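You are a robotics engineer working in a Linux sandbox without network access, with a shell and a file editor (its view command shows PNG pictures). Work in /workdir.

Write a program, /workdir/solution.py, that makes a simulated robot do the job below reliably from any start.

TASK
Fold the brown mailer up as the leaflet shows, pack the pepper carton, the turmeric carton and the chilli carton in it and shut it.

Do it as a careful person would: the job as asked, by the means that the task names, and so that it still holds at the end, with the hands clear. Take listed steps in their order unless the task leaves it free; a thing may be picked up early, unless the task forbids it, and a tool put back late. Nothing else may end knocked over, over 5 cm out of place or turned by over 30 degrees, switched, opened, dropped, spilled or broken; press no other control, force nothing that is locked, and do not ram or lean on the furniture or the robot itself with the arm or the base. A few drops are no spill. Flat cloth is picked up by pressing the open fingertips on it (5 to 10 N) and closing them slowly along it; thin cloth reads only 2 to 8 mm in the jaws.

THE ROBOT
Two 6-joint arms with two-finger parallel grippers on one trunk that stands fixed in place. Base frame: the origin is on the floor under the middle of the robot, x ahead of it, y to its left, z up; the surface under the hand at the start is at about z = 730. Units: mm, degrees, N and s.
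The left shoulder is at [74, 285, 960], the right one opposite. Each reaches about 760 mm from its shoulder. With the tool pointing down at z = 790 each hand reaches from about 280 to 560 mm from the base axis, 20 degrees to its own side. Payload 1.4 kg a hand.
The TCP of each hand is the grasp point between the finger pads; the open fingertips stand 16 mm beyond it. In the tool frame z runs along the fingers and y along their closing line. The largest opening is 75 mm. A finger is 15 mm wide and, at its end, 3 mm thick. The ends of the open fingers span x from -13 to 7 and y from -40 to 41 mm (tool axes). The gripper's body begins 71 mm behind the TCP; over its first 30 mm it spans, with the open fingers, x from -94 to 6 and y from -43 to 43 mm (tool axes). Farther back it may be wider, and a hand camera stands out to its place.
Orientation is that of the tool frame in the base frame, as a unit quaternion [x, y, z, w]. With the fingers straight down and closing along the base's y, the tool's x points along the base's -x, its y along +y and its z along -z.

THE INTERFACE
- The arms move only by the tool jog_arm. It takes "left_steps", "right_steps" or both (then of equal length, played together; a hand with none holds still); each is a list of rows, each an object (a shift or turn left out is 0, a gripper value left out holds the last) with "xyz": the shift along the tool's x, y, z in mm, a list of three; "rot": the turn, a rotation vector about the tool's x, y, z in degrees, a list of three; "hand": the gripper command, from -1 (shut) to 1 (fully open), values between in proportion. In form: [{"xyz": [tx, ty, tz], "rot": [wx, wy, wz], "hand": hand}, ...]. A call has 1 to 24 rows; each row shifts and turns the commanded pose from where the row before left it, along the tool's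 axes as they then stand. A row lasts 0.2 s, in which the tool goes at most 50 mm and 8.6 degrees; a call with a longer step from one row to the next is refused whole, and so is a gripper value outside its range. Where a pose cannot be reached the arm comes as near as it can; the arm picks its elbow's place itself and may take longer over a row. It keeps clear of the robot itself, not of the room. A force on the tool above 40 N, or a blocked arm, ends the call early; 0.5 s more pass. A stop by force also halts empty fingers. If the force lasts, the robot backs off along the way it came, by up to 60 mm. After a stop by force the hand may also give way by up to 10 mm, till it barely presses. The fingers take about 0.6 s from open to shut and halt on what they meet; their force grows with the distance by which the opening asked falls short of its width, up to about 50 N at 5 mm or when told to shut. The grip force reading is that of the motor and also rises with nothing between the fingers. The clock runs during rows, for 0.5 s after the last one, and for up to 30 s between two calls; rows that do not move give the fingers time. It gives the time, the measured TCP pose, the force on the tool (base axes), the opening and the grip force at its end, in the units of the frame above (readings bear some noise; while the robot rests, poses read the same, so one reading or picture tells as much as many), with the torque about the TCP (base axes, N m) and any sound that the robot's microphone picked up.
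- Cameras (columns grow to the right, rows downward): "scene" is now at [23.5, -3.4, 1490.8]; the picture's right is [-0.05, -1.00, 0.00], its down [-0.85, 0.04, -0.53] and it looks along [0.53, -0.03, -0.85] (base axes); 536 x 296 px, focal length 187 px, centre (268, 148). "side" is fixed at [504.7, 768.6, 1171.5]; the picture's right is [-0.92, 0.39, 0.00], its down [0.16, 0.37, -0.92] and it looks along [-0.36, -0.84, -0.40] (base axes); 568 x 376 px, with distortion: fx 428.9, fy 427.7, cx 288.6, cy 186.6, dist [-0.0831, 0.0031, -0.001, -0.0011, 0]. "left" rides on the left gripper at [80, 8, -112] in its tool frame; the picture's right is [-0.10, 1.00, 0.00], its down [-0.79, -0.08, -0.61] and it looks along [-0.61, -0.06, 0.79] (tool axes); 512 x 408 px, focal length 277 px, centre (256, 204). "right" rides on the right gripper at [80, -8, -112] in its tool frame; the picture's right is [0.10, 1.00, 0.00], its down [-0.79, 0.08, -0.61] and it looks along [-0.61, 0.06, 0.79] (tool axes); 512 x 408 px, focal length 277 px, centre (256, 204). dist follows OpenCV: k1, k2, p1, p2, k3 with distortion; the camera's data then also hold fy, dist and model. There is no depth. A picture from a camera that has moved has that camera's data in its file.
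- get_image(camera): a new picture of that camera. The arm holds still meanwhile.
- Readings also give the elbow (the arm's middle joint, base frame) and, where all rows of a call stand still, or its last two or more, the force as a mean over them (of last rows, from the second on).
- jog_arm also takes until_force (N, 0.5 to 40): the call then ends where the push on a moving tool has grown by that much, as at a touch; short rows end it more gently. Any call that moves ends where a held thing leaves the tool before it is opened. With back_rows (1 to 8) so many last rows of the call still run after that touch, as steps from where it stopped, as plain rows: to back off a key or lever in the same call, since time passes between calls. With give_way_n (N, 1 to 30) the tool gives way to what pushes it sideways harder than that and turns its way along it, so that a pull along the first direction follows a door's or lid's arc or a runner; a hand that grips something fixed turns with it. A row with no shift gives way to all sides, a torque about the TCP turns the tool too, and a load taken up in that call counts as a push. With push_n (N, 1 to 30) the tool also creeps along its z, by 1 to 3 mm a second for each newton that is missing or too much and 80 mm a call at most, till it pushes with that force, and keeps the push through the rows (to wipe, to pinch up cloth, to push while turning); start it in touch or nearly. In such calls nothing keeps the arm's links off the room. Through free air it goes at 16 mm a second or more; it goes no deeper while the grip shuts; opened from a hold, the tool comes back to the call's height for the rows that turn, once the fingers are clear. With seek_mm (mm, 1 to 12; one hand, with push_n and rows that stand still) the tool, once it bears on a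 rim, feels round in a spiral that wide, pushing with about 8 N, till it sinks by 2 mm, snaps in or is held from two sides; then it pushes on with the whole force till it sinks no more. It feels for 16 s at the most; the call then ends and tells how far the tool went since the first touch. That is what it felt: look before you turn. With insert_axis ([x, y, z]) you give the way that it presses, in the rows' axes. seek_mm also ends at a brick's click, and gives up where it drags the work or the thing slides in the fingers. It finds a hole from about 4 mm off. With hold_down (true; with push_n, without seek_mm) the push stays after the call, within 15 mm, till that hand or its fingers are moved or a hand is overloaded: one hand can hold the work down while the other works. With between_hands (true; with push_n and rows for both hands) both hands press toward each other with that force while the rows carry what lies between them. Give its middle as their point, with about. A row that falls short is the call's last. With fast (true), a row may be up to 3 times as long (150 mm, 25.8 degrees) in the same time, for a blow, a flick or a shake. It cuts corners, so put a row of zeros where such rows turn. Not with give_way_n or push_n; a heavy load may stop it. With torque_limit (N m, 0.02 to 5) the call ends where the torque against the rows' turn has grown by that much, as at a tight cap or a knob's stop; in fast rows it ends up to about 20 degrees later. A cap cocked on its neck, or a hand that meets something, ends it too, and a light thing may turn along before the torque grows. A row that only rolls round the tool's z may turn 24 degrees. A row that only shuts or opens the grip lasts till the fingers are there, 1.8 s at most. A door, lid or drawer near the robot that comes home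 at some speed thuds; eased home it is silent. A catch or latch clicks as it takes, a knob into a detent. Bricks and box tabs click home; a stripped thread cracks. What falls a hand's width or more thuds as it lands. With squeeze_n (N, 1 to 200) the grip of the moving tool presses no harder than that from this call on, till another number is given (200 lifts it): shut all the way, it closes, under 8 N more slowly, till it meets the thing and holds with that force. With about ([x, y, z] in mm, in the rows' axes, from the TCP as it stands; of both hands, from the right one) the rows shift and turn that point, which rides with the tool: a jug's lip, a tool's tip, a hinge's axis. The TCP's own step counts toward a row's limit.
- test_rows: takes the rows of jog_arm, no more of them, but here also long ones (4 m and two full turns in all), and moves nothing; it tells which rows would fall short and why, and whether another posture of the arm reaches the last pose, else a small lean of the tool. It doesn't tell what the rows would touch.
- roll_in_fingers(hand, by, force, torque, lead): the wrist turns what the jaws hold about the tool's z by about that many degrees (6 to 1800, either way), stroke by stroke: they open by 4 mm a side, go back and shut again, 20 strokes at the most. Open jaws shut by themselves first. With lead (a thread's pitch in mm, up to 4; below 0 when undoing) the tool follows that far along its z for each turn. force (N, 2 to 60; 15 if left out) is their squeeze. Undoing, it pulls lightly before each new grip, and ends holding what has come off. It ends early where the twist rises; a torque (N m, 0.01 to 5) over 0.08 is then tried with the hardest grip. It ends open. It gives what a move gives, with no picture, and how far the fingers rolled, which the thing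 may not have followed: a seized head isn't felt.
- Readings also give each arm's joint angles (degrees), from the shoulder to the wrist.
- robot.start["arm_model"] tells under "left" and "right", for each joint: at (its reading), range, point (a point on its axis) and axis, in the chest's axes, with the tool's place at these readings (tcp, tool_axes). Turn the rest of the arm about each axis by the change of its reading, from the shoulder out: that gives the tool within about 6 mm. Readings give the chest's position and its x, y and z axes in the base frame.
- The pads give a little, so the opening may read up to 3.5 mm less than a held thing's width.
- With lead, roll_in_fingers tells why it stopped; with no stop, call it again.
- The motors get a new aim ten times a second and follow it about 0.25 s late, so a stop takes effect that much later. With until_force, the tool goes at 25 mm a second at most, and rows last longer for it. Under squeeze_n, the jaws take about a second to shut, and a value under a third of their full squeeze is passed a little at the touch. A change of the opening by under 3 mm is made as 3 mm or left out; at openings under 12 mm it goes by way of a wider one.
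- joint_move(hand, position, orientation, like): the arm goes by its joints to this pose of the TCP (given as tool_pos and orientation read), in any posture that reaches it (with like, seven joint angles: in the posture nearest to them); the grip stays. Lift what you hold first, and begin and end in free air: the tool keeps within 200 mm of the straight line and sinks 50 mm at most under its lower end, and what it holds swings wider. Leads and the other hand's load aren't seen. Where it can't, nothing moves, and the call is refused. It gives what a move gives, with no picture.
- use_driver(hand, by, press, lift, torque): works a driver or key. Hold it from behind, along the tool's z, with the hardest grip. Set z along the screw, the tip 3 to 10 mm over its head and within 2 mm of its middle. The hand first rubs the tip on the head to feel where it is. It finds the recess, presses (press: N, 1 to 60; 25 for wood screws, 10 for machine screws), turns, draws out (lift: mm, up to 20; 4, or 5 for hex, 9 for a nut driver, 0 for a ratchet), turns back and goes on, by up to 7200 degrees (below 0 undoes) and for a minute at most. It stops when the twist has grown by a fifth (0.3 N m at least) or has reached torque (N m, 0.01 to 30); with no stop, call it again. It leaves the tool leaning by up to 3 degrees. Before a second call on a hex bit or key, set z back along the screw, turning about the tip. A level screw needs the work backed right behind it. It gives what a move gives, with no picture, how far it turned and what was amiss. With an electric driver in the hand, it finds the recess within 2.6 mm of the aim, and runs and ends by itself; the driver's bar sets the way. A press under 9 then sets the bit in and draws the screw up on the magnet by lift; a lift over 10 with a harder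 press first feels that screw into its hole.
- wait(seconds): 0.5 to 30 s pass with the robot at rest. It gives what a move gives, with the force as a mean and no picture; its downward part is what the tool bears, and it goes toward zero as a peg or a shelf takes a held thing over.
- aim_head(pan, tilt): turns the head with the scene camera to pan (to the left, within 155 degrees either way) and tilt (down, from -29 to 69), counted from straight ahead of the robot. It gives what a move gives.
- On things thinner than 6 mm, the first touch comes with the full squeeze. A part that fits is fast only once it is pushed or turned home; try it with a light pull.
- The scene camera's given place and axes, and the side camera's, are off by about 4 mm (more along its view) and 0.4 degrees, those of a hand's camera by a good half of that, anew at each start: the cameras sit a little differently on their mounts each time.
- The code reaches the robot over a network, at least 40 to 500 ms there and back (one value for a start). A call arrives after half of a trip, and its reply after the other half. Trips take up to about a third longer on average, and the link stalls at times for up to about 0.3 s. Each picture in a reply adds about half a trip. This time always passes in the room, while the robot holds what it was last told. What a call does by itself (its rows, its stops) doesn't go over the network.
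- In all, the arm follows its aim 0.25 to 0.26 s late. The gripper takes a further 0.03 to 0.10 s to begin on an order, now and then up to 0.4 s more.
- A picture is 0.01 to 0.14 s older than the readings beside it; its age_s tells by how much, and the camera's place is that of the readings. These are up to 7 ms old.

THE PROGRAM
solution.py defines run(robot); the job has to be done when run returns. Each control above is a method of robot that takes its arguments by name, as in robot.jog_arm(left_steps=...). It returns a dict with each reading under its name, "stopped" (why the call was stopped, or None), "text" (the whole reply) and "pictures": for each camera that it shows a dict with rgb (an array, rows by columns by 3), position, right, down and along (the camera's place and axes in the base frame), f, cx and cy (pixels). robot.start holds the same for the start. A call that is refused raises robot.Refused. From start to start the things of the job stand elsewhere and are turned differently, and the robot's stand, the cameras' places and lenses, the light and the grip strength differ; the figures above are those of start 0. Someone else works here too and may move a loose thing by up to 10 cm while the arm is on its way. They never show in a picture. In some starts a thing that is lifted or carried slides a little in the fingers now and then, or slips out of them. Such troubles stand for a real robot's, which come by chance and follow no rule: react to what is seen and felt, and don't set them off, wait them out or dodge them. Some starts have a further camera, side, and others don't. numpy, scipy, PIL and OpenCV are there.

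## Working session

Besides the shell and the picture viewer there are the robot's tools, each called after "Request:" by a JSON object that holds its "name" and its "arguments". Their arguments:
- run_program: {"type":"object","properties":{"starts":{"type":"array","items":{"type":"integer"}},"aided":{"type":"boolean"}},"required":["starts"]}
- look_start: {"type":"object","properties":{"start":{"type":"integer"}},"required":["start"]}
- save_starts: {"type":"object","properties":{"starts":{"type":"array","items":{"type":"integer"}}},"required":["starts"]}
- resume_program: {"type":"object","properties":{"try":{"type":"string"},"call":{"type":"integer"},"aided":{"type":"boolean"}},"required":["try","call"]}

Start 0 reads:
time: 0.0
left_tool_pos: [273.4, 23.1, 952.5]
left_orientation: [0.002, 1.0, -0.001, 0.004]
left_contact_force: [-0.4, 0.6, 0.4]
left_moment: [0.01, -0.03, 0.03]
left_gripper_width: 75.0
left_grasp_force: 0.1
left_joint angles: [47.2, 23.4, 0.0, 82.5, 73.8, 90.2, 46.9]
left_elbow: [145.0, 208.9, 1202.0]
right_tool_pos: [282.1, -276.7, 983.1]
right_orientation: [-0.002, 1.0, 0.003, 0.001]
right_contact_force: [0.1, -0.7, 0.5]
right_moment: [-0.01, 0.01, -0.01]
right_gripper_width: 75.0
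right_grasp_force: 0.0
right_joint angles: [4.9, -1.3, 0.0, 105.1, 76.0, 89.7, 4.7]
right_elbow: [74.0, -299.0, 1224.0]
chest position: [-0.0, -0.1, 960.1]
chest axes: [[1.0, 0.0, 0.0], [0.0, 1.0, 0.0], [0.0, 0.0, 1.0]]
head pan, tilt: [-2.8, 58.0]
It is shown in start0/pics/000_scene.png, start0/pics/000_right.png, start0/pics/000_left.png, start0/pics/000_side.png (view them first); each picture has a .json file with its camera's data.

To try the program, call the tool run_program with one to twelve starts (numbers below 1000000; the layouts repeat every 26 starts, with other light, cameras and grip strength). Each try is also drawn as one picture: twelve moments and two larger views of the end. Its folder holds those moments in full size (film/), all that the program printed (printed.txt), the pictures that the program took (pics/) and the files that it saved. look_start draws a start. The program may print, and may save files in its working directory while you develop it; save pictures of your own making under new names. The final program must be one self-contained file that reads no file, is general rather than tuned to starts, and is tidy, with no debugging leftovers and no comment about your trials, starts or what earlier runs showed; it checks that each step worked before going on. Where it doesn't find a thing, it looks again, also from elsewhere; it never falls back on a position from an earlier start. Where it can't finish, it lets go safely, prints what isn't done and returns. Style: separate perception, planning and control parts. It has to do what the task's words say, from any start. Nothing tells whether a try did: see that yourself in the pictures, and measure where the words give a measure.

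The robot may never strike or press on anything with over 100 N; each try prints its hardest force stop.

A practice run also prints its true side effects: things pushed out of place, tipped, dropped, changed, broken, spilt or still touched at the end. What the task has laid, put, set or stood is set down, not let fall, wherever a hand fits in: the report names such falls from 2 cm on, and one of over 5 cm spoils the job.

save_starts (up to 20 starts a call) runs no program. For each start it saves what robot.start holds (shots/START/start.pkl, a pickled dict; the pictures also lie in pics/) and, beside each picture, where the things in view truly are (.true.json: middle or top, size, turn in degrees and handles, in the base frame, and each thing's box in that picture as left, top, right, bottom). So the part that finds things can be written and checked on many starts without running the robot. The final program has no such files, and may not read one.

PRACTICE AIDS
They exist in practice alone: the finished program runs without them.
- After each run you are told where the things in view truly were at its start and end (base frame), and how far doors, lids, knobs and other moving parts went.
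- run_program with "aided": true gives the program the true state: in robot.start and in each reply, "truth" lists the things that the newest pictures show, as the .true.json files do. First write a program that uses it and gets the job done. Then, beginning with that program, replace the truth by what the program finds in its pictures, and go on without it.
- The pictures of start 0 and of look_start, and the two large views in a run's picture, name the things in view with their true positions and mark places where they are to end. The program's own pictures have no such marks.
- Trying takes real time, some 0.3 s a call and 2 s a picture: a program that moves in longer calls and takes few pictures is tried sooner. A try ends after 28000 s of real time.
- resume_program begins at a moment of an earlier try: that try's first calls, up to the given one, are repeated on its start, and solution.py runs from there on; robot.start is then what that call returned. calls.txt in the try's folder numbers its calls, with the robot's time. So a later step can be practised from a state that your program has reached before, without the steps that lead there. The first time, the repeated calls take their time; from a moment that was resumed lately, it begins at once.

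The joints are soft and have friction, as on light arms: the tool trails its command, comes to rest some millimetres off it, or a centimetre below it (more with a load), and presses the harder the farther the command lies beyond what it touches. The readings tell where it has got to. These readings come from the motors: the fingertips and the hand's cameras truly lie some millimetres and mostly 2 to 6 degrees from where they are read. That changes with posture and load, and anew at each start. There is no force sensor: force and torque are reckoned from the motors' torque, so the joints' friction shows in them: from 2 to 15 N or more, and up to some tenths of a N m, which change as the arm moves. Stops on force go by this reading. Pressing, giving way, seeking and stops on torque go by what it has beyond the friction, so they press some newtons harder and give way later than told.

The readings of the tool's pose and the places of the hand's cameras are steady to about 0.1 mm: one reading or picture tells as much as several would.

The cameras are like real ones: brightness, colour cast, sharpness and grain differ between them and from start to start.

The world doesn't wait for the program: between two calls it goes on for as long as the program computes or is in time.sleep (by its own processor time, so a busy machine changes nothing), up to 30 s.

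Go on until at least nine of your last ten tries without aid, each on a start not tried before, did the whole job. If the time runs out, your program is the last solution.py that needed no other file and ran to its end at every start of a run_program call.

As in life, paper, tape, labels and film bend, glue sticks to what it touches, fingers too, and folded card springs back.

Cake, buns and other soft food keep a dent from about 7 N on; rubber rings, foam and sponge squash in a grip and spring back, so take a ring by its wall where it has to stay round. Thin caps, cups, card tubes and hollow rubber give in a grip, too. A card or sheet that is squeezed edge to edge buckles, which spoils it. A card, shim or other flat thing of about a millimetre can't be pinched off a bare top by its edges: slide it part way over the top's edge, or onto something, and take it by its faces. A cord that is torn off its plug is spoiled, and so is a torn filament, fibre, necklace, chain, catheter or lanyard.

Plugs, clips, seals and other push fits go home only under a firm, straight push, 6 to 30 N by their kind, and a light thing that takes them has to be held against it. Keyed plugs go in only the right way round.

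```bash
cd /workdir; ls -laR . | head -100; nproc; free -g; python3 -c "import cv2, scipy, numpy; print(cv2.__version__, scipy.__version__, numpy.__version__)"
```

```text
.:
total 16
drwxr-xr-x  4 agent agent 4096 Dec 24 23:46 .
drwxr-xr-x 22 root  root  4096 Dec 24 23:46 ..
drwxr-xr-x  2 agent agent 4096 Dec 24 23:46 pics
drwxr-xr-x  3 agent agent 4096 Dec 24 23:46 start0

./pics:
total 8
drwxr-xr-x 2 agent agent 4096 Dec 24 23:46 .
drwxr-xr-x 4 agent agent 4096 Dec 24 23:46 ..

./start0:
total 12
drwxr-xr-x 3 agent agent 4096 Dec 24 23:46 .
drwxr-xr-x 4 agent agent 4096 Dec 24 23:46 ..
drwxr-xr-x 2 agent agent 4096 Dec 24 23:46 pics

./start0/pics:
total 1164
drwxr-xr-x 2 agent agent   4096 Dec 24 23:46 .
drwxr-xr-x 3 agent agent   4096 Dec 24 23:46 ..
-rw-r--r-- 1 agent agent    195 Jan  1  1970 000_left.json
-rw-r--r-- 1 agent agent 307627 Jan  1  1970 000_left.png
-rw-r--r-- 1 agent agent    196 Jan  1  1970 000_right.json
-rw-r--r-- 1 agent agent 277574 Jan  1  1970 000_right.png
-rw-r--r-- 1 agent agent    195 Jan  1  1970 000_scene.json
-rw-r--r-- 1 agent agent 254770 Jan  1  1970 000_scene.png
-rw-r--r-- 1 agent agent    274 Jan  1  1970 000_side.json
-rw-r--r-- 1 agent agent 316467 Jan  1  1970 000_side.png
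2
               total        used        free      shared  buff/cache   available
Mem:               3           0           3           0           0           3
Swap:              0           0           0
4.12.0 1.16.1 2.3.5
```

View /workdir/start0/pics/000_scene.png

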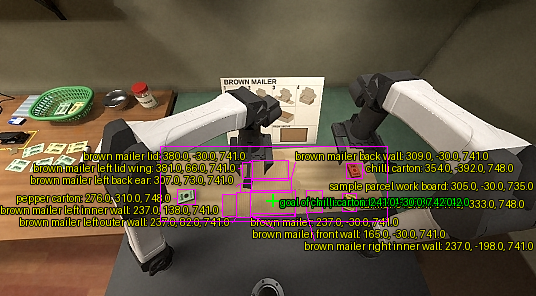

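View /workdir/start0/pics/000_right.png

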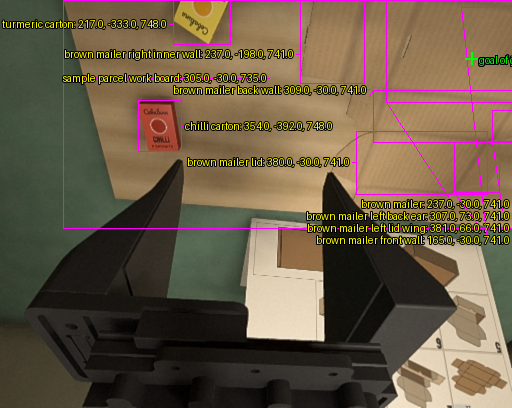

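View /workdir/start0/pics/000_left.png

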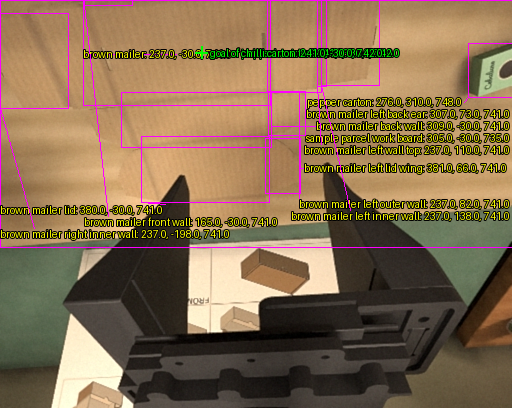

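View /workdir/start0/pics/000_side.png

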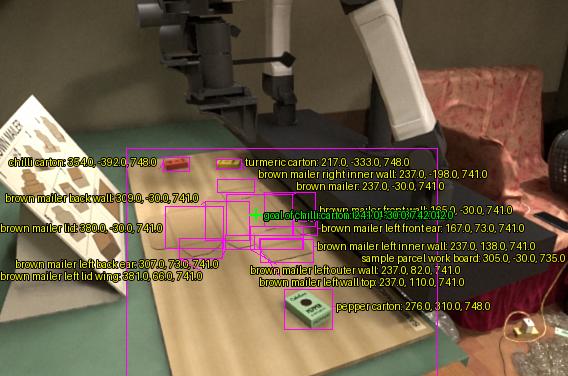

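Request:
{"name": "save_starts", "arguments": {"starts": [0,1,2,3,4,5,6,7,8,9,10,11,12,13,14,15,16,17,18,19]}}

```text
shots/0: start.pkl, pics/000_scene.true.json, pics/000_right.true.json, pics/000_left.true.json, pics/000_side.true.json
shots/1: start.pkl, pics/000_scene.true.json, pics/000_right.true.json, pics/000_left.true.json, pics/000_side.true.json
shots/2: start.pkl, pics/000_scene.true.json, pics/000_right.true.json, pics/000_left.true.json, pics/000_side.true.json
shots/3: start.pkl, pics/000_scene.true.json, pics/000_right.true.json, pics/000_left.true.json, pics/000_side.true.json
shots/4: start.pkl, pics/000_scene.true.json, pics/000_right.true.json, pics/000_left.true.json, pics/000_side.true.json
shots/5: start.pkl, pics/000_scene.true.json, pics/000_right.true.json, pics/000_left.true.json, pics/000_side.true.json
shots/6: start.pkl, pics/000_scene.true.json, pics/000_right.true.json, pics/000_left.true.json, pics/000_side.true.json
shots/7: start.pkl, pics/000_scene.true.json, pics/000_right.true.json, pics/000_left.true.json, pics/000_side.true.json
shots/8: start.pkl, pics/000_scene.true.json, pics/000_right.true.json, pics/000_left.true.json, pics/000_side.true.json
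shots/9: start.pkl, pics/000_scene.true.json, pics/000_right.true.json, pics/000_left.true.json, pics/000_side.true.json
shots/10: start.pkl, pics/000_scene.true.json, pics/000_right.true.json, pics/000_left.true.json, pics/000_side.true.json
shots/11: start.pkl, pics/000_scene.true.json, pics/000_right.true.json, pics/000_left.true.json, pics/000_side.true.json
shots/12: start.pkl, pics/000_scene.true.json, pics/000_right.true.json, pics/000_left.true.json, pics/000_side.true.json
shots/13: start.pkl, pics/000_scene.true.json, pics/000_right.true.json, pics/000_left.true.json, pics/000_side.true.json
shots/14: start.pkl, pics/000_scene.true.json, pics/000_right.true.json, pics/000_left.true.json, pics/000_side.true.json
shots/15: start.pkl, pics/000_scene.true.json, pics/000_right.true.json, pics/000_left.true.json, pics/000_side.true.json
shots/16: start.pkl, pics/000_scene.true.json, pics/000_right.true.json, pics/000_left.true.json, pics/000_side.true.json
shots/17: start.pkl, pics/000_scene.true.json, pics/000_right.true.json, pics/000_left.true.json, pics/000_side.true.json
shots/18: start.pkl, pics/000_scene.true.json, pics/000_right.true.json, pics/000_left.true.json, pics/000_side.true.json
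shots/19: start.pkl, pics/000_scene.true.json, pics/000_right.true.json, pics/000_left.true.json, pics/000_side.true.json
```

```bash
cd /workdir; cat start0/pics/*.json; ls shots shots/0 shots/0/pics
```

```text
{"position": [192.2, 30.6, 1062.3], "right": [0.1024, 0.9947, -0.0018], "down": [0.781, -0.0792, 0.6195], "along": [0.6161, -0.0649, -0.785], "f": 276.9, "cx": 256.0, "cy": 204.0, "age_s": 0.038}{"position": [202.1, -285.5, 1094.5], "right": [-0.1004, 0.995, 0.0048], "down": [0.7842, 0.0761, 0.6159], "along": [0.6124, 0.0656, -0.7878], "f": 276.9, "cx": 256.0, "cy": 204.0, "age_s": 0.018}{"position": [23.5, -3.4, 1490.8], "right": [-0.0492, -0.9988, 0.0], "down": [-0.8471, 0.0417, -0.5298], "along": [0.5291, -0.0261, -0.8482], "f": 186.8, "cx": 268.0, "cy": 148.0, "age_s": 0.044}{"position": [504.7, 768.6, 1171.5], "right": [-0.9193, 0.3935, 0.0], "down": [0.1567, 0.3661, -0.9173], "along": [-0.361, -0.8433, -0.3982], "f": 428.9, "cx": 288.6, "cy": 186.6, "fy": 427.7, "dist": [-0.0831, 0.0031, -0.001, -0.0011, 0], "model": "radial", "age_s": 0.039}shots:
0
1
10
11
12
13
14
15
16
17
18
19
2
3
4
5
6
7
8
9

shots/0:
pics
start.pkl

shots/0/pics:
000_left.json
000_left.png
000_left.true.json
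000_right.json
000_right.png
000_right.true.json
000_scene.json
000_scene.png
000_scene.true.json
000_side.json
000_side.png
000_side.true.json
```

```bash
cd /workdir; cat shots/0/pics/000_scene.true.json; echo; cat shots/0/pics/000_left.true.json; echo; python3 -c "
import pickle
s=pickle.load(open('shots/0/start.pkl','rb'))
for k,v in s.items():
    if k=='pictures':
        for c,p in v.items(): print(c,{a:(b if a!='rgb' else b.shape) for a,b in p.items()})
    else: print(k,':',v)
"
```

```text
{"time_s": 0.0, "things": [{"name": "brown mailer", "centre": [237.0, -30.0, 741.0], "size": [171.0, 92.0, 2.0], "yaw": -90.0, "tilt": 0, "foot_top_z": [740.0, 742.0], "box": [250, 190, 295, 216]}, {"name": "pepper carton", "centre": [276.0, 310.0, 748.0], "size": [40.0, 62.0, 17.0], "yaw": -164.0, "tilt": 0, "foot_top_z": [740.0, 757.0], "box": [177, 189, 195, 204]}, {"name": "brown mailer inside", "top": [241.0, -30.0, 742.0], "size": [132.0, 66.0], "yaw": -90.0}, {"name": "turmeric carton", "centre": [217.0, -333.0, 748.0], "size": [40.0, 62.0, 17.0], "yaw": -117.0, "tilt": 0, "foot_top_z": [740.0, 757.0], "box": [342, 193, 356, 211]}, {"name": "chilli carton", "centre": [354.0, -392.0, 748.0], "size": [40.0, 62.0, 17.0], "yaw": 95.0, "tilt": 0, "foot_top_z": [740.0, 757.0], "box": [346, 163, 362, 178]}, {"name": "brown mailer left back ear", "centre": [307.0, 73.0, 741.0], "handles": [[304.0, 87.0, 741.0]], "moves": "turns", "axis": [1.0, 0.0, 0.0], "pivot": [310.0, 53.0, 741.0], "now": 0.0, "shut_open": [90.0, 0.0], "box": [240, 183, 251, 192]}, {"name": "brown mailer left outer wall", "centre": [237.0, 82.0, 741.0], "moves": "turns", "axis": [1.0, 0.0, 0.0], "pivot": [237.0, 56.0, 741.0], "now": 0.0, "shut_open": [90.0, 0.0], "box": [236, 192, 250, 217]}, {"name": "brown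 mailer back wall", "centre": [309.0, -30.0, 741.0], "moves": "turns", "axis": [0.0, -1.0, 0.0], "pivot": [283.0, -30.0, 741.0], "now": -0.0, "shut_open": [90.0, 0.0], "box": [251, 178, 291, 192]}, {"name": "sample parcel work board", "centre": [305.0, -30.0, 735.0], "size": [900.0, 360.0, 10.0], "yaw": -90.0, "tilt": 0, "foot_top_z": [730.0, 740.0], "box": [160, 146, 387, 221]}, {"name": "brown mailer left wall top", "centre": [237.0, 110.0, 741.0], "moves": "turns", "axis": [1.0, 0.0, 0.0], "pivot": [237.0, 108.0, 741.0], "now": -0.0, "shut_open": [90.0, 0.0]}, {"name": "brown mailer left lid wing", "centre": [381.0, 66.0, 741.0], "handles": [[390.0, 83.0, 741.0]], "moves": "turns", "axis": [1.0, 0.0, 0.0], "pivot": [379.0, 47.0, 741.0], "now": 0.0, "shut_open": [90.0, 0.0], "box": [242, 162, 252, 178]}, {"name": "brown mailer left inner wall", "centre": [237.0, 138.0, 741.0], "handles": [[237.0, 156.0, 741.0]], "moves": "turns", "axis": [1.0, 0.0, 0.0], "pivot": [237.0, 113.0, 741.0], "now": -0.0, "shut_open": [90.0, 0.0], "box": [222, 194, 236, 216]}, {"name": "brown mailer left front ear", "centre": [167.0, 73.0, 741.0], "handles": [[171.0, 87.0, 741.0]], "moves": "turns", "axis": [1.0, 0.0, 0.0], "pivot": [165.0, 53.0, 741.0], "now": -0.0, "shut_open": [90.0, 0.0]}, {"name": "brown mailer lid", "centre": [380.0, -30.0, 741.0], "moves": "turns", "axis": [0.0, -1.0, 0.0], "pivot": [335.0, -30.0, 741.0], "now": -0.0, "shut_open": [90.0, 0.0], "box": [252, 160, 288, 180]}, {"name": "brown mailer front wall", "centre": [165.0, -30.0, 741.0], "moves": "turns", "axis": [0.0, 1.0, 0.0], "pivot": [191.0, -30.0, 741.0], "now": 0.0, "shut_open": [90.0, 0.0], "box": [252, 213, 294, 216]}, {"name": "brown mailer right inner wall", "centre": [237.0, -198.0, 741.0], "handles": [[237.0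, -216.0, 741.0]], "moves": "turns", "axis": [-1.0, 0.0, 0.0], "pivot": [237.0, -173.0, 741.0], "now": -0.0, "shut_open": [90.0, 0.0], "box": [306, 190, 322, 212]}]}
{"time_s": 0.0, "things": [{"name": "brown mailer", "centre": [237.0, -30.0, 741.0], "size": [171.0, 92.0, 2.0], "yaw": -90.0, "tilt": 0, "foot_top_z": [740.0, 742.0], "box": [83, 0, 270, 105]}, {"name": "pepper carton", "centre": [276.0, 310.0, 748.0], "size": [40.0, 62.0, 17.0], "yaw": -164.0, "tilt": 0, "foot_top_z": [740.0, 757.0], "box": [468, 43, 512, 97]}, {"name": "brown mailer inside", "top": [241.0, -30.0, 742.0], "size": [132.0, 66.0], "yaw": -90.0}, {"name": "turmeric carton", "centre": [217.0, -333.0, 748.0], "size": [40.0, 62.0, 17.0], "yaw": -117.0, "tilt": 0, "foot_top_z": [740.0, 757.0]}, {"name": "chilli carton", "centre": [354.0, -392.0, 748.0], "size": [40.0, 62.0, 17.0], "yaw": 95.0, "tilt": 0, "foot_top_z": [740.0, 757.0]}, {"name": "brown mailer left back ear", "centre": [307.0, 73.0, 741.0], "handles": [[304.0, 87.0, 741.0]], "moves": "turns", "axis": [1.0, 0.0, 0.0], "pivot": [310.0, 53.0, 741.0], "now": 0.0, "shut_open": [90.0, 0.0], "box": [268, 91, 305, 135]}, {"name": "brown mailer left outer wall", "centre": [237.0, 82.0, 741.0], "moves": "turns", "axis": [1.0, 0.0, 0.0], "pivot": [237.0, 56.0, 741.0], "now": 0.0, "shut_open": [90.0, 0.0], "box": [267, 0, 321, 92]}, {"name": "brown mailer back wall", "centre": [309.0, -30.0, 741.0], "moves": "turns", "axis": [0.0, -1.0, 0.0], "pivot": [283.0, -30.0, 741.0], "now": -0.0, "shut_open": [90.0, 0.0], "box": [121, 92, 271, 147]}, {"name": "sample parcel work board", "centre": [305.0, -30.0, 735.0], "size": [900.0, 360.0, 10.0], "yaw": -90.0, "tilt": 0, "foot_top_z": [730.0, 740.0], "box": [0, 0, 512, 247]}, {"name": "brown mailer left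 wall top", "centre": [237.0, 110.0, 741.0], "moves": "turns", "axis": [1.0, 0.0, 0.0], "pivot": [237.0, 108.0, 741.0], "now": -0.0, "shut_open": [90.0, 0.0], "box": [317, 0, 326, 86]}, {"name": "brown mailer left lid wing", "centre": [381.0, 66.0, 741.0], "handles": [[390.0, 83.0, 741.0]], "moves": "turns", "axis": [1.0, 0.0, 0.0], "pivot": [379.0, 47.0, 741.0], "now": 0.0, "shut_open": [90.0, 0.0], "box": [265, 138, 300, 193]}, {"name": "brown mailer left inner wall", "centre": [237.0, 138.0, 741.0], "handles": [[237.0, 156.0, 741.0]], "moves": "turns", "axis": [1.0, 0.0, 0.0], "pivot": [237.0, 113.0, 741.0], "now": -0.0, "shut_open": [90.0, 0.0], "box": [321, 0, 379, 85]}, {"name": "brown mailer left front ear", "centre": [167.0, 73.0, 741.0], "handles": [[171.0, 87.0, 741.0]], "moves": "turns", "axis": [1.0, 0.0, 0.0], "pivot": [165.0, 53.0, 741.0], "now": -0.0, "shut_open": [90.0, 0.0]}, {"name": "brown mailer lid", "centre": [380.0, -30.0, 741.0], "moves": "turns", "axis": [0.0, -1.0, 0.0], "pivot": [335.0, -30.0, 741.0], "now": -0.0, "shut_open": [90.0, 0.0], "box": [141, 136, 269, 202]}, {"name": "brown mailer front wall", "centre": [165.0, -30.0, 741.0], "moves": "turns", "axis": [0.0, 1.0, 0.0], "pivot": [191.0, -30.0, 741.0], "now": 0.0, "shut_open": [90.0, 0.0], "box": [84, 0, 132, 5]}, {"name": "brown mailer right inner wall", "centre": [237.0, -198.0, 741.0], "handles": [[237.0, -216.0, 741.0]], "moves": "turns", "axis": [-1.0, 0.0, 0.0], "pivot": [237.0, -173.0, 741.0], "now": -0.0, "shut_open": [90.0, 0.0], "box": [0, 13, 68, 108]}]}
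stopped : None
text : time: 0.0
left_tool_pos: [273.4, 23.1, 952.5]
left_orientation: [0.002, 1.0, -0.001, 0.004]
left_contact_force: [-0.4, 0.6, 0.4]
left_moment: [0.01, -0.03, 0.03]
left_gripper_width: 75.0
left_grasp_force: 0.1
left_joint angles: [47.2, 23.4, 0.0, 82.5, 73.8, 90.2, 46.9]
left_elbow: [145.0, 208.9, 1202.0]
right_tool_pos: [282.1, -276.7, 983.1]
right_orientation: [-0.002, 1.0, 0.003, 0.001]
right_contact_force: [0.1, -0.7, 0.5]
right_moment: [-0.01, 0.01, -0.01]
right_gripper_width: 75.0
right_grasp_force: 0.0
right_joint angles: [4.9, -1.3, 0.0, 105.1, 76.0, 89.7, 4.7]
right_elbow: [74.0, -299.0, 1224.0]
chest position: [-0.0, -0.1, 960.1]
chest axes: [[1.0, 0.0, 0.0], [0.0, 1.0, 0.0], [0.0, 0.0, 1.0]]
head pan, tilt: [-2.8, 58.0]
time : 0.0
left_tool_pos : [273.4, 23.1, 952.5]
left_orientation : [0.002, 1.0, -0.001, 0.004]
left_contact_force : [-0.4, 0.6, 0.4]
left_moment : [0.01, -0.03, 0.03]
left_gripper_width : 75.0
left_grasp_force : 0.1
left_joint angles : [47.2, 23.4, 0.0, 82.5, 73.8, 90.2, 46.9]
left_elbow : [145.0, 208.9, 1202.0]
right_tool_pos : [282.1, -276.7, 983.1]
right_orientation : [-0.002, 1.0, 0.003, 0.001]
right_contact_force : [0.1, -0.7, 0.5]
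right_moment : [-0.01, 0.01, -0.01]
right_gripper_width : 75.0
right_grasp_force : 0.0
right_joint angles : [4.9, -1.3, 0.0, 105.1, 76.0, 89.7, 4.7]
right_elbow : [74.0, -299.0, 1224.0]
chest position : [-0.0, -0.1, 960.1]
chest axes : [[1.0, 0.0, 0.0], [0.0, 1.0, 0.0], [0.0, 0.0, 1.0]]
head pan, tilt : [-2.8, 58.0]
scene {'position': array([  23.5,   -3.4, 1490.8]), 'right': array([-0.0492, -0.9988,  0.    ]), 'down': array([-0.8471,  0.0417, -0.5298]), 'along': array([ 0.5291, -0.0261, -0.8482]), 'f': 186.8, 'cx': 268.0, 'cy': 148.0, 'age_s': 0.044, 'rgb': (296, 536, 3)}
right {'position': array([ 202.1, -285.5, 1094.5]), 'right': array([-0.1004,  0.995 ,  0.0048]), 'down': array([0.7842, 0.0761, 0.6159]), 'along': array([ 0.6124,  0.0656, -0.7878]), 'f': 276.9, 'cx': 256.0, 'cy': 204.0, 'age_s': 0.018, 'rgb': (408, 512, 3)}
left {'position': array([ 192.2,   30.6, 1062.3]), 'right': array([ 0.1024,  0.9947, -0.0018]), 'down': array([ 0.781 , -0.0792,  0.6195]), 'along': array([ 0.6161, -0.0649, -0.785 ]), 'f': 276.9, 'cx': 256.0, 'cy': 204.0, 'age_s': 0.038, 'rgb': (408, 512, 3)}
side {'position': array([ 504.7,  768.6, 1171.5]), 'right': array([-0.9193,  0.3935,  0.    ]), 'down': array([ 0.1567,  0.3661, -0.9173]), 'along': array([-0.361 , -0.8433, -0.3982]), 'f': 428.9, 'cx': 288.6, 'cy': 186.6, 'fy': 427.7, 'dist': array([-0.0831,  0.0031, -0.001 , -0.0011,  0.    ]), 'model': 'radial', 'age_s': 0.039, 'rgb': (376, 568, 3)}
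arm_model : {'left': {'at': [47.18, 23.37, 0.0, 82.5, 73.76, 90.23, 46.93], 'range': [[-148.0, 173.0], [-88.0, 118.0], [0.0, 0.0], [2.0, 175.0], [-88.0, 88.0], [2.0, 178.0], [-118.0, 118.0]], 'point': [[60.0, 300.0, -40.9], [73.6, 285.3, 0.0], [73.6, 285.3, 0.0], [144.7, 208.5, 242.3], [316.1, 23.6, 233.1], [343.3, -5.7, 159.3], [316.7, 23.2, 123.8]], 'axis': [[0.0, 0.0, -1.0], [0.7335, 0.6796, 0.0], [0.0, 0.0, 0.0], [0.7335, 0.6796, 0.0], [0.7335, 0.6796, 0.0], [0.6796, -0.7335, 0.0066], [-0.0074, 0.0021, 1.0]], 'slides': [False, False, False, False, False, False, False], 'tcp': [273.6, 23.1, -7.5], 'tool_axes': [[-1.0, 0.0044, -0.0074], [0.0044, 1.0, -0.002], [0.0074, -0.0021, -1.0]]}, 'right': {'at': [4.88, -1.26, 0.0, 105.1, 76.0, 89.66, 4.68], 'range': [[-148.0, 173.0], [-88.0, 118.0], [0.0, 0.0], [2.0, 175.0], [-88.0, 88.0], [2.0, 178.0], [-118.0, 118.0]], 'point': [[60.0, -300.0, -40.9], [79.9, -298.3, 0.0], [79.9, -298.3, 0.0], [74.1, -298.8, 263.9], [325.5, -277.3, 263.6], [365.0, -274.0, 189.7], [325.8, -277.1, 154.3]], 'axis': [[0.0, 0.0, 1.0], [-0.0851, 0.9964, 0.0], [0.0, 0.0, 0.0], [-0.0851, 0.9964, 0.0], [-0.0851, 0.9964, 0.0], [-0.9964, -0.0851, -0.0029], [0.0024, 0.0061, -1.0]], 'slides': [False, False, False, False, False, False, False], 'tcp': [282.1, -276.5, 23.2], 'tool_axes': [[-1.0, -0.0034, -0.0024], [-0.0034, 1.0, 0.0061], [0.0024, 0.0061, -1.0]]}}
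```

Request:
{"name": "save_starts", "arguments": {"starts": [20,21,22,23,24,25]}}

```text
shots/20: start.pkl, pics/000_scene.true.json, pics/000_right.true.json, pics/000_left.true.json, pics/000_side.true.json
shots/21: start.pkl, pics/000_scene.true.json, pics/000_right.true.json, pics/000_left.true.json, pics/000_side.true.json
shots/22: start.pkl, pics/000_scene.true.json, pics/000_right.true.json, pics/000_left.true.json, pics/000_side.true.json
shots/23: start.pkl, pics/000_scene.true.json, pics/000_right.true.json, pics/000_left.true.json, pics/000_side.true.json
shots/24: start.pkl, pics/000_scene.true.json, pics/000_right.true.json, pics/000_left.true.json, pics/000_side.true.json
shots/25: start.pkl, pics/000_scene.true.json, pics/000_right.true.json, pics/000_left.true.json, pics/000_side.true.json
```

```bash
cd /workdir; mkdir -p tools v; cat > tools/up.py <<'E'
import sys, cv2, numpy as np
# usage: up.py out scale file[:x0,y0,x1,y1] ... ; tiles
out=sys.argv[1]; sc=float(sys.argv[2]); cols=int(sys.argv[3])
ims=[]
for a in sys.argv[4:]:
    p=a.split(':'); im=cv2.imread(p[0])
    if len(p)>1:
        x0,y0,x1,y1=map(int,p[1].split(',')); im=im[y0:y1,x0:x1]
    ims.append(cv2.resize(im,None,fx=sc,fy=sc,interpolation=cv2.INTER_CUBIC if sc>1 else cv2.INTER_AREA))
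h=max(i.shape[0] for i in ims); w=max(i.shape[1] for i in ims)
rows=(len(ims)+cols-1)//cols
M=np.zeros((rows*h,cols*w,3),np.uint8)
for k,i in enumerate(ims):
    M[k//cols*h:k//cols*h+i.shape[0],k%cols*w:k%cols*w+i.shape[1]]=i
cv2.imwrite(out,M)
E
python3 tools/up.py v/a.png 1.6 2 shots/0/pics/000_{scene,side,left,right}.png
python3 - <<'E'
import json,glob,pickle
for s in range(26):
    th={}
    for c in ['scene','left','right','side']:
        try:
            for t in json.load(open(f'shots/{s}/pics/000_{c}.true.json'))['things']: th[t['name']]=t
        except FileNotFoundError: pass
    st=pickle.load(open(f'shots/{s}/start.pkl','rb'))
    f=lambda n:(th[n]['centre'],th[n]['size'],th[n]['yaw']) if n in th else None
    print(s,'M',f('brown mailer'),'B',f('sample parcel work board')[0], *[(n[0],th[n]['centre'][:2],th[n]['yaw']) for n in ['pepper carton','turmeric carton','chilli carton'] if n in th], th['pepper carton']['size'], 'side' in st['pictures'])
E
```

```text
0 M ([237.0, -30.0, 741.0], [171.0, 92.0, 2.0], -90.0) B [305.0, -30.0, 735.0] ('p', [276.0, 310.0], -164.0) ('t', [217.0, -333.0], -117.0) ('c', [354.0, -392.0], 95.0) [40.0, 62.0, 17.0] TrueTraceback (most recent call last):
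  File "<stdin>", line 10, in <module>
TypeError: 'NoneType' object is not subscriptable
```

View /workdir/v/a.png

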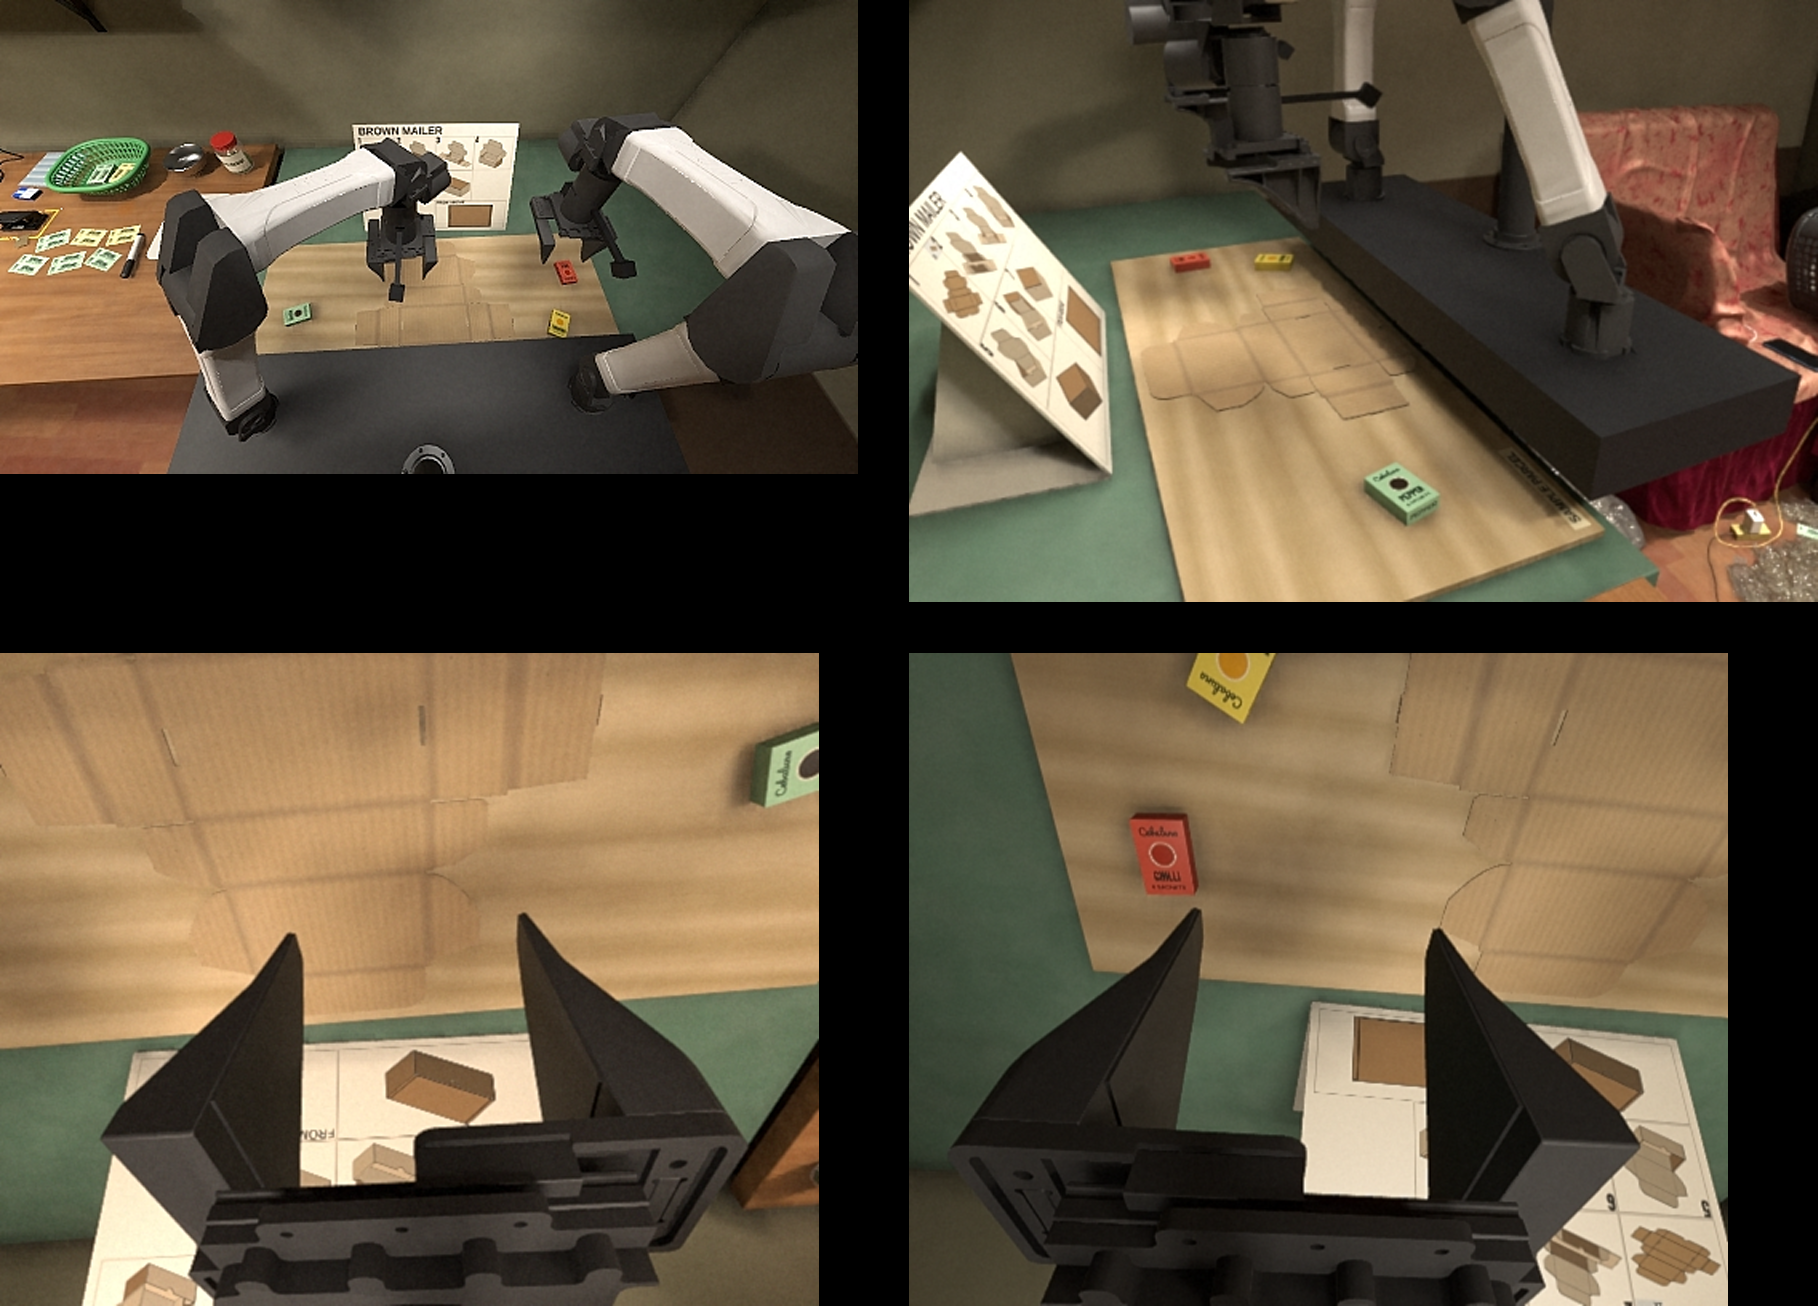

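```bash
cd /workdir; python3 - <<'E'
import json,glob,pickle
for s in range(26):
    th={}
    for c in ['scene','left','right','side']:
        try:
            for t in json.load(open(f'shots/{s}/pics/000_{c}.true.json'))['things']: th[t['name']]=t
        except FileNotFoundError: pass
    st=pickle.load(open(f'shots/{s}/start.pkl','rb'))
    f=lambda n:(th[n]['centre'],th[n]['size'],th[n]['yaw']) if n in th else None
    print(s,'M',f('brown mailer'),'B',f('sample parcel work board'), *[(n[0],th[n]['centre'][:2],th[n]['yaw']) for n in ['pepper carton','turmeric carton','chilli carton'] if n in th], [th[n]['size'] for n in th if 'carton' in n][:1], 'side' in st['pictures'])
    print('    ',[n for n in th if 'mailer' not in n and 'carton' not in n], st['left_tool_pos'], st['right_tool_pos'], st['head pan, tilt'], st['chest position'])
E
```

```text
0 M ([237.0, -30.0, 741.0], [171.0, 92.0, 2.0], -90.0) B ([305.0, -30.0, 735.0], [900.0, 360.0, 10.0], -90.0) ('p', [276.0, 310.0], -164.0) ('t', [217.0, -333.0], -117.0) ('c', [354.0, -392.0], 95.0) [[40.0, 62.0, 17.0]] True
     ['sample parcel work board'] [273.4, 23.1, 952.5] [282.1, -276.7, 983.1] [-2.8, 58.0] [-0.0, -0.1, 960.1]
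1 M ([401.0, 5.0, 741.0], [171.0, 92.0, 2.0], -45.0) B None ('p', [256.0, 248.0], -132.0) ('t', [552.0, -187.0], -11.0) ('c', [677.0, -146.0], -64.0) [[40.0, 62.0, 17.0]] True
     [] [301.1, 148.0, 1010.2] [304.9, -135.9, 981.6] [5.2, 60.6] [0.1, 0.1, 959.9]
2 M ([472.0, -66.0, 741.0], [171.0, 92.0, 2.0], -45.0) B None ('p', [385.0, 172.0], -72.0) ('t', [704.0, -135.0], -22.0) ('c', [714.0, -325.0], -17.0) [[40.0, 62.0, 17.0]] True
     [] [321.4, 90.4, 952.5] [366.2, -229.6, 952.3] [-9.6, 57.3] [0.0, -0.2, 960.1]
3 M ([472.0, -66.0, 741.0], [171.0, 92.0, 2.0], -45.0) B ([520.0, -18.0, 735.0], [900.0, 360.0, 10.0], -45.0) ('p', [310.0, 218.0], -2.0) ('t', [591.0, -317.0], 116.0) ('c', [670.0, -124.0], 160.0) [[40.0, 62.0, 17.0]] True
     ['sample parcel work board'] [318.1, 104.2, 952.6] [329.4, -218.1, 990.3] [2.4, 59.6] [0.1, 0.0, 960.0]
4 M ([472.0, -66.0, 741.0], [171.0, 92.0, 2.0], -45.0) B None ('p', [397.0, 173.0], -70.0) ('t', [610.0, -318.0], 28.0) ('c', [689.0, -200.0], -80.0) [[40.0, 62.0, 17.0]] True
     [] [268.3, 57.5, 989.1] [342.3, -196.5, 952.2] [4.4, 57.7] [-0.0, -0.0, 959.8]
5 M ([441.0, 36.0, 741.0], [171.0, 92.0, 2.0], -25.0) B ([520.0, 53.0, 735.0], [900.0, 360.0, 10.0], -45.0) ('p', [313.0, 301.0], -17.0) ('t', [615.0, -208.0], -98.0) ('c', [750.0, -226.0], 1.0) [[40.0, 62.0, 17.0]] True
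     ['sample parcel work board'] [294.9, 156.4, 1019.8] [258.5, -463.1, 994.4] [1.5, 57.6] [-0.1, -0.1, 960.0]
6 M ([472.0, 5.0, 741.0], [171.0, 92.0, 2.0], -45.0) B ([520.0, 53.0, 735.0], [900.0, 360.0, 10.0], -45.0) ('p', [269.0, 75.0], -117.0) ('t', [670.0, -270.0], 139.0) ('c', [755.0, -199.0], -151.0) [[40.0, 62.0, 17.0]] True
     ['sample parcel work board'] [326.0, 72.3, 952.7] [357.5, -169.1, 952.5] [-13.9, 60.4] [0.1, -0.3, 959.9]
7 M ([401.0, -66.0, 741.0], [171.0, 92.0, 2.0], -45.0) B ([449.0, -18.0, 735.0], [900.0, 360.0, 10.0], -45.0) ('p', [216.0, 96.0], 106.0) ('t', [538.0, -317.0], 134.0) ('c', [593.0, -133.0], 124.0) [[40.0, 62.0, 17.0]] True
     ['sample parcel work board'] [272.6, 27.9, 952.4] [311.8, -241.9, 951.9] [-26.5, 65.6] [-0.0, -0.0, 960.1]
8 M ([472.0, 5.0, 741.0], [171.0, 92.0, 2.0], -45.0) B ([520.0, 53.0, 735.0], [900.0, 360.0, 10.0], -45.0) ('p', [339.0, 243.0], -136.0) ('t', [742.0, -218.0], 161.0) ('c', [639.0, -236.0], 69.0) [[40.0, 62.0, 17.0]] True
     ['sample parcel work board'] [303.6, 138.9, 1011.1] [250.6, -474.2, 974.5] [12.1, 55.8] [0.1, 0.0, 959.8]
9 M ([472.0, 5.0, 741.0], [171.0, 92.0, 2.0], -45.0) B ([520.0, 53.0, 735.0], [900.0, 360.0, 10.0], -45.0) ('p', [313.0, 271.0], -69.0) ('t', [637.0, -268.0], -89.0) ('c', [715.0, -231.0], 35.0) [[40.0, 62.0, 17.0]] True
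     ['sample parcel work board'] [263.5, 72.4, 985.4] [290.0, -165.4, 989.7] [-2.2, 59.0] [-0.0, 0.1, 960.1]
10 M ([400.0, 29.0, 741.0], [171.0, 92.0, 2.0], -171.0) B ([449.0, -18.0, 735.0], [900.0, 360.0, 10.0], -45.0) ('p', [184.0, 120.0], -130.0) ('t', [544.0, -255.0], 122.0) ('c', [629.0, -329.0], 107.0) [[40.0, 62.0, 17.0]] True
     ['sample parcel work board'] [326.1, 72.9, 953.8] [291.6, -562.4, 953.7] [15.8, 64.4] [-0.1, 0.1, 960.2]
11 M ([435.0, -63.0, 741.0], [171.0, 92.0, 2.0], -46.0) B None ('p', [272.0, 220.0], 31.0) ('t', [694.0, -294.0], -10.0) ('c', [658.0, -108.0], 100.0) [[40.0, 62.0, 17.0]] True
     [] [317.0, 104.3, 974.3] [349.0, -184.4, 953.4] [-5.5, 61.1] [-0.1, -0.1, 959.9]
12 M ([401.0, 5.0, 741.0], [171.0, 92.0, 2.0], -45.0) B ([449.0, 53.0, 735.0], [900.0, 360.0, 10.0], -45.0) ('p', [269.0, 255.0], -87.0) ('t', [562.0, -238.0], 147.0) ('c', [467.0, -187.0], 124.0) [[40.0, 62.0, 17.0]] True
     ['sample parcel work board'] [319.0, 99.9, 952.5] [335.8, -205.1, 952.9] [24.1, 68.8] [-0.0, 0.1, 959.9]
13 M ([401.0, -66.0, 741.0], [171.0, 92.0, 2.0], -45.0) B ([449.0, -18.0, 735.0], [900.0, 360.0, 10.0], -45.0) ('p', [216.0, 7.0], -156.0) ('t', [617.0, -248.0], 51.0) ('c', [595.0, -140.0], 114.0) [[40.0, 62.0, 17.0]] True
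     ['sample parcel work board'] [269.8, 43.2, 952.5] [288.8, -166.5, 1011.4] [2.0, 62.7] [0.1, -0.0, 959.9]
14 M ([432.0, -94.0, 741.0], [171.0, 92.0, 2.0], -18.0) B ([438.0, -10.0, 735.0], [900.0, 360.0, 10.0], -45.0) ('p', [230.0, 196.0], 140.0) ('t', [706.0, -233.0], 90.0) ('c', [591.0, -336.0], 142.0) [[40.0, 62.0, 17.0]] True
     ['sample parcel work board'] [271.4, 38.0, 953.2] [366.0, -290.3, 953.3] [-2.0, 61.1] [-0.0, -0.0, 960.0]
15 M ([366.0, -30.0, 741.0], [171.0, 92.0, 2.0], -45.0) B None ('p', [209.0, 223.0], 76.0) ('t', [601.0, -270.0], 161.0) ('c', [641.0, -203.0], -148.0) [[40.0, 62.0, 17.0]] True
     [] [315.6, 108.8, 972.7] [329.4, -218.1, 952.5] [-9.3, 63.2] [-0.2, -0.2, 960.0]
16 M ([401.0, 5.0, 741.0], [171.0, 92.0, 2.0], -45.0) B ([449.0, 53.0, 735.0], [900.0, 360.0, 10.0], -45.0) ('p', [242.0, 271.0], 150.0) ('t', [604.0, -281.0], -44.0) ('c', [632.0, -90.0], -102.0) [[40.0, 62.0, 17.0]] True
     ['sample parcel work board'] [316.0, 108.5, 992.7] [255.4, -467.8, 996.8] [2.8, 68.8] [-0.0, 0.1, 960.2]
17 M ([348.0, -14.0, 741.0], [171.0, 92.0, 2.0], -45.0) B ([365.0, 63.0, 735.0], [900.0, 360.0, 10.0], -45.0) ('p', [234.0, 255.0], 75.0) ('t', [630.0, -144.0], 52.0) ('c', [526.0, -233.0], 124.0) [[40.0, 62.0, 17.0]] True
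     ['sample parcel work board'] [361.1, 163.3, 953.2] [308.3, -127.8, 994.5] [3.1, 62.0] [-0.1, -0.1, 960.0]
18 M ([499.0, -104.0, 741.0], [171.0, 92.0, 2.0], -47.0) B ([487.0, 8.0, 735.0], [900.0, 360.0, 10.0], -45.0) ('p', [331.0, 228.0], -5.0) ('t', [676.0, -260.0], -31.0) ('c', [768.0, -223.0], 61.0) [[40.0, 62.0, 17.0]] True
     ['sample parcel work board'] [323.8, 86.0, 953.3] [285.0, -173.5, 991.1] [-0.9, 49.1] [0.0, -0.0, 960.1]
19 M ([401.0, -66.0, 741.0], [171.0, 92.0, 2.0], -45.0) B None ('p', [339.0, 158.0], 103.0) ('t', [580.0, -308.0], 59.0) ('c', [676.0, -245.0], -128.0) [[40.0, 62.0, 17.0]] True
     [] [320.9, 95.6, 978.1] [366.6, -274.1, 952.4] [-11.6, 59.1] [0.2, 0.1, 959.9]
20 M ([453.0, 17.0, 741.0], [171.0, 92.0, 2.0], -45.0) B ([501.0, 65.0, 735.0], [900.0, 360.0, 10.0], -45.0) ('p', [248.0, 286.0], -171.0) ('t', [707.0, -219.0], -176.0) ('c', [738.0, -125.0], -68.0) [[40.0, 62.0, 17.0]] True
     ['sample parcel work board'] [313.4, 115.0, 952.5] [295.9, -155.0, 983.0] [9.6, 58.8] [0.0, 0.2, 959.8]
21 M ([409.0, -74.0, 741.0], [171.0, 92.0, 2.0], -45.0) B ([457.0, -26.0, 735.0], [900.0, 360.0, 10.0], -45.0) ('p', [229.0, 222.0], 46.0) ('t', [668.0, -263.0], -64.0) ('c', [479.0, -267.0], 117.0) [[40.0, 62.0, 17.0]] True
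     ['sample parcel work board'] [271.8, 38.1, 952.3] [304.1, -251.7, 1019.8] [-9.9, 62.7] [-0.1, 0.1, 959.8]
22 M ([472.0, 5.0, 741.0], [171.0, 92.0, 2.0], -45.0) B ([520.0, 53.0, 735.0], [900.0, 360.0, 10.0], -45.0) ('p', [330.0, 288.0], -161.0) ('t', [609.0, -233.0], 159.0) ('c', [763.0, -155.0], -72.0) [[40.0, 62.0, 17.0]] True
     ['sample parcel work board'] [259.6, 85.1, 988.9] [320.9, -530.3, 951.8] [0.0, 59.1] [0.1, -0.3, 959.9]
23 M ([472.0, -66.0, 741.0], [171.0, 92.0, 2.0], -45.0) B ([520.0, -18.0, 735.0], [900.0, 360.0, 10.0], -45.0) ('p', [371.0, 169.0], 134.0) ('t', [725.0, -185.0], -118.0) ('c', [712.0, -289.0], 156.0) [[40.0, 62.0, 17.0]] True
     ['sample parcel work board'] [315.8, 110.9, 952.4] [326.1, -223.1, 1013.4] [1.6, 57.4] [0.1, 0.1, 959.9]
24 M ([436.0, -30.0, 741.0], [171.0, 92.0, 2.0], -45.0) B ([484.0, 18.0, 735.0], [900.0, 360.0, 10.0], -45.0) ('p', [238.0, 180.0], -33.0) ('t', [572.0, -260.0], 92.0) ('c', [666.0, -293.0], 81.0) [[40.0, 62.0, 17.0]] True
     ['sample parcel work board'] [271.5, 37.4, 952.1] [231.5, -491.2, 998.8] [10.0, 59.2] [-0.1, 0.0, 960.0]
25 M ([401.0, 5.0, 741.0], [171.0, 92.0, 2.0], -45.0) B ([449.0, 53.0, 735.0], [900.0, 360.0, 10.0], -45.0) ('p', [210.0, 288.0], -141.0) ('t', [602.0, -138.0], 123.0) ('c', [713.0, -145.0], 73.0) [[40.0, 62.0, 17.0]] True
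     ['sample parcel work board'] [315.9, 112.1, 952.4] [260.4, -458.3, 993.1] [12.0, 60.3] [0.1, -0.0, 960.1]
```

```bash
cd /workdir; python3 tools/up.py v/a.png 0.9 4 $(for s in $(seq 1 16); do echo shots/$s/pics/000_scene.png; done)
```

```text
(no output)
```

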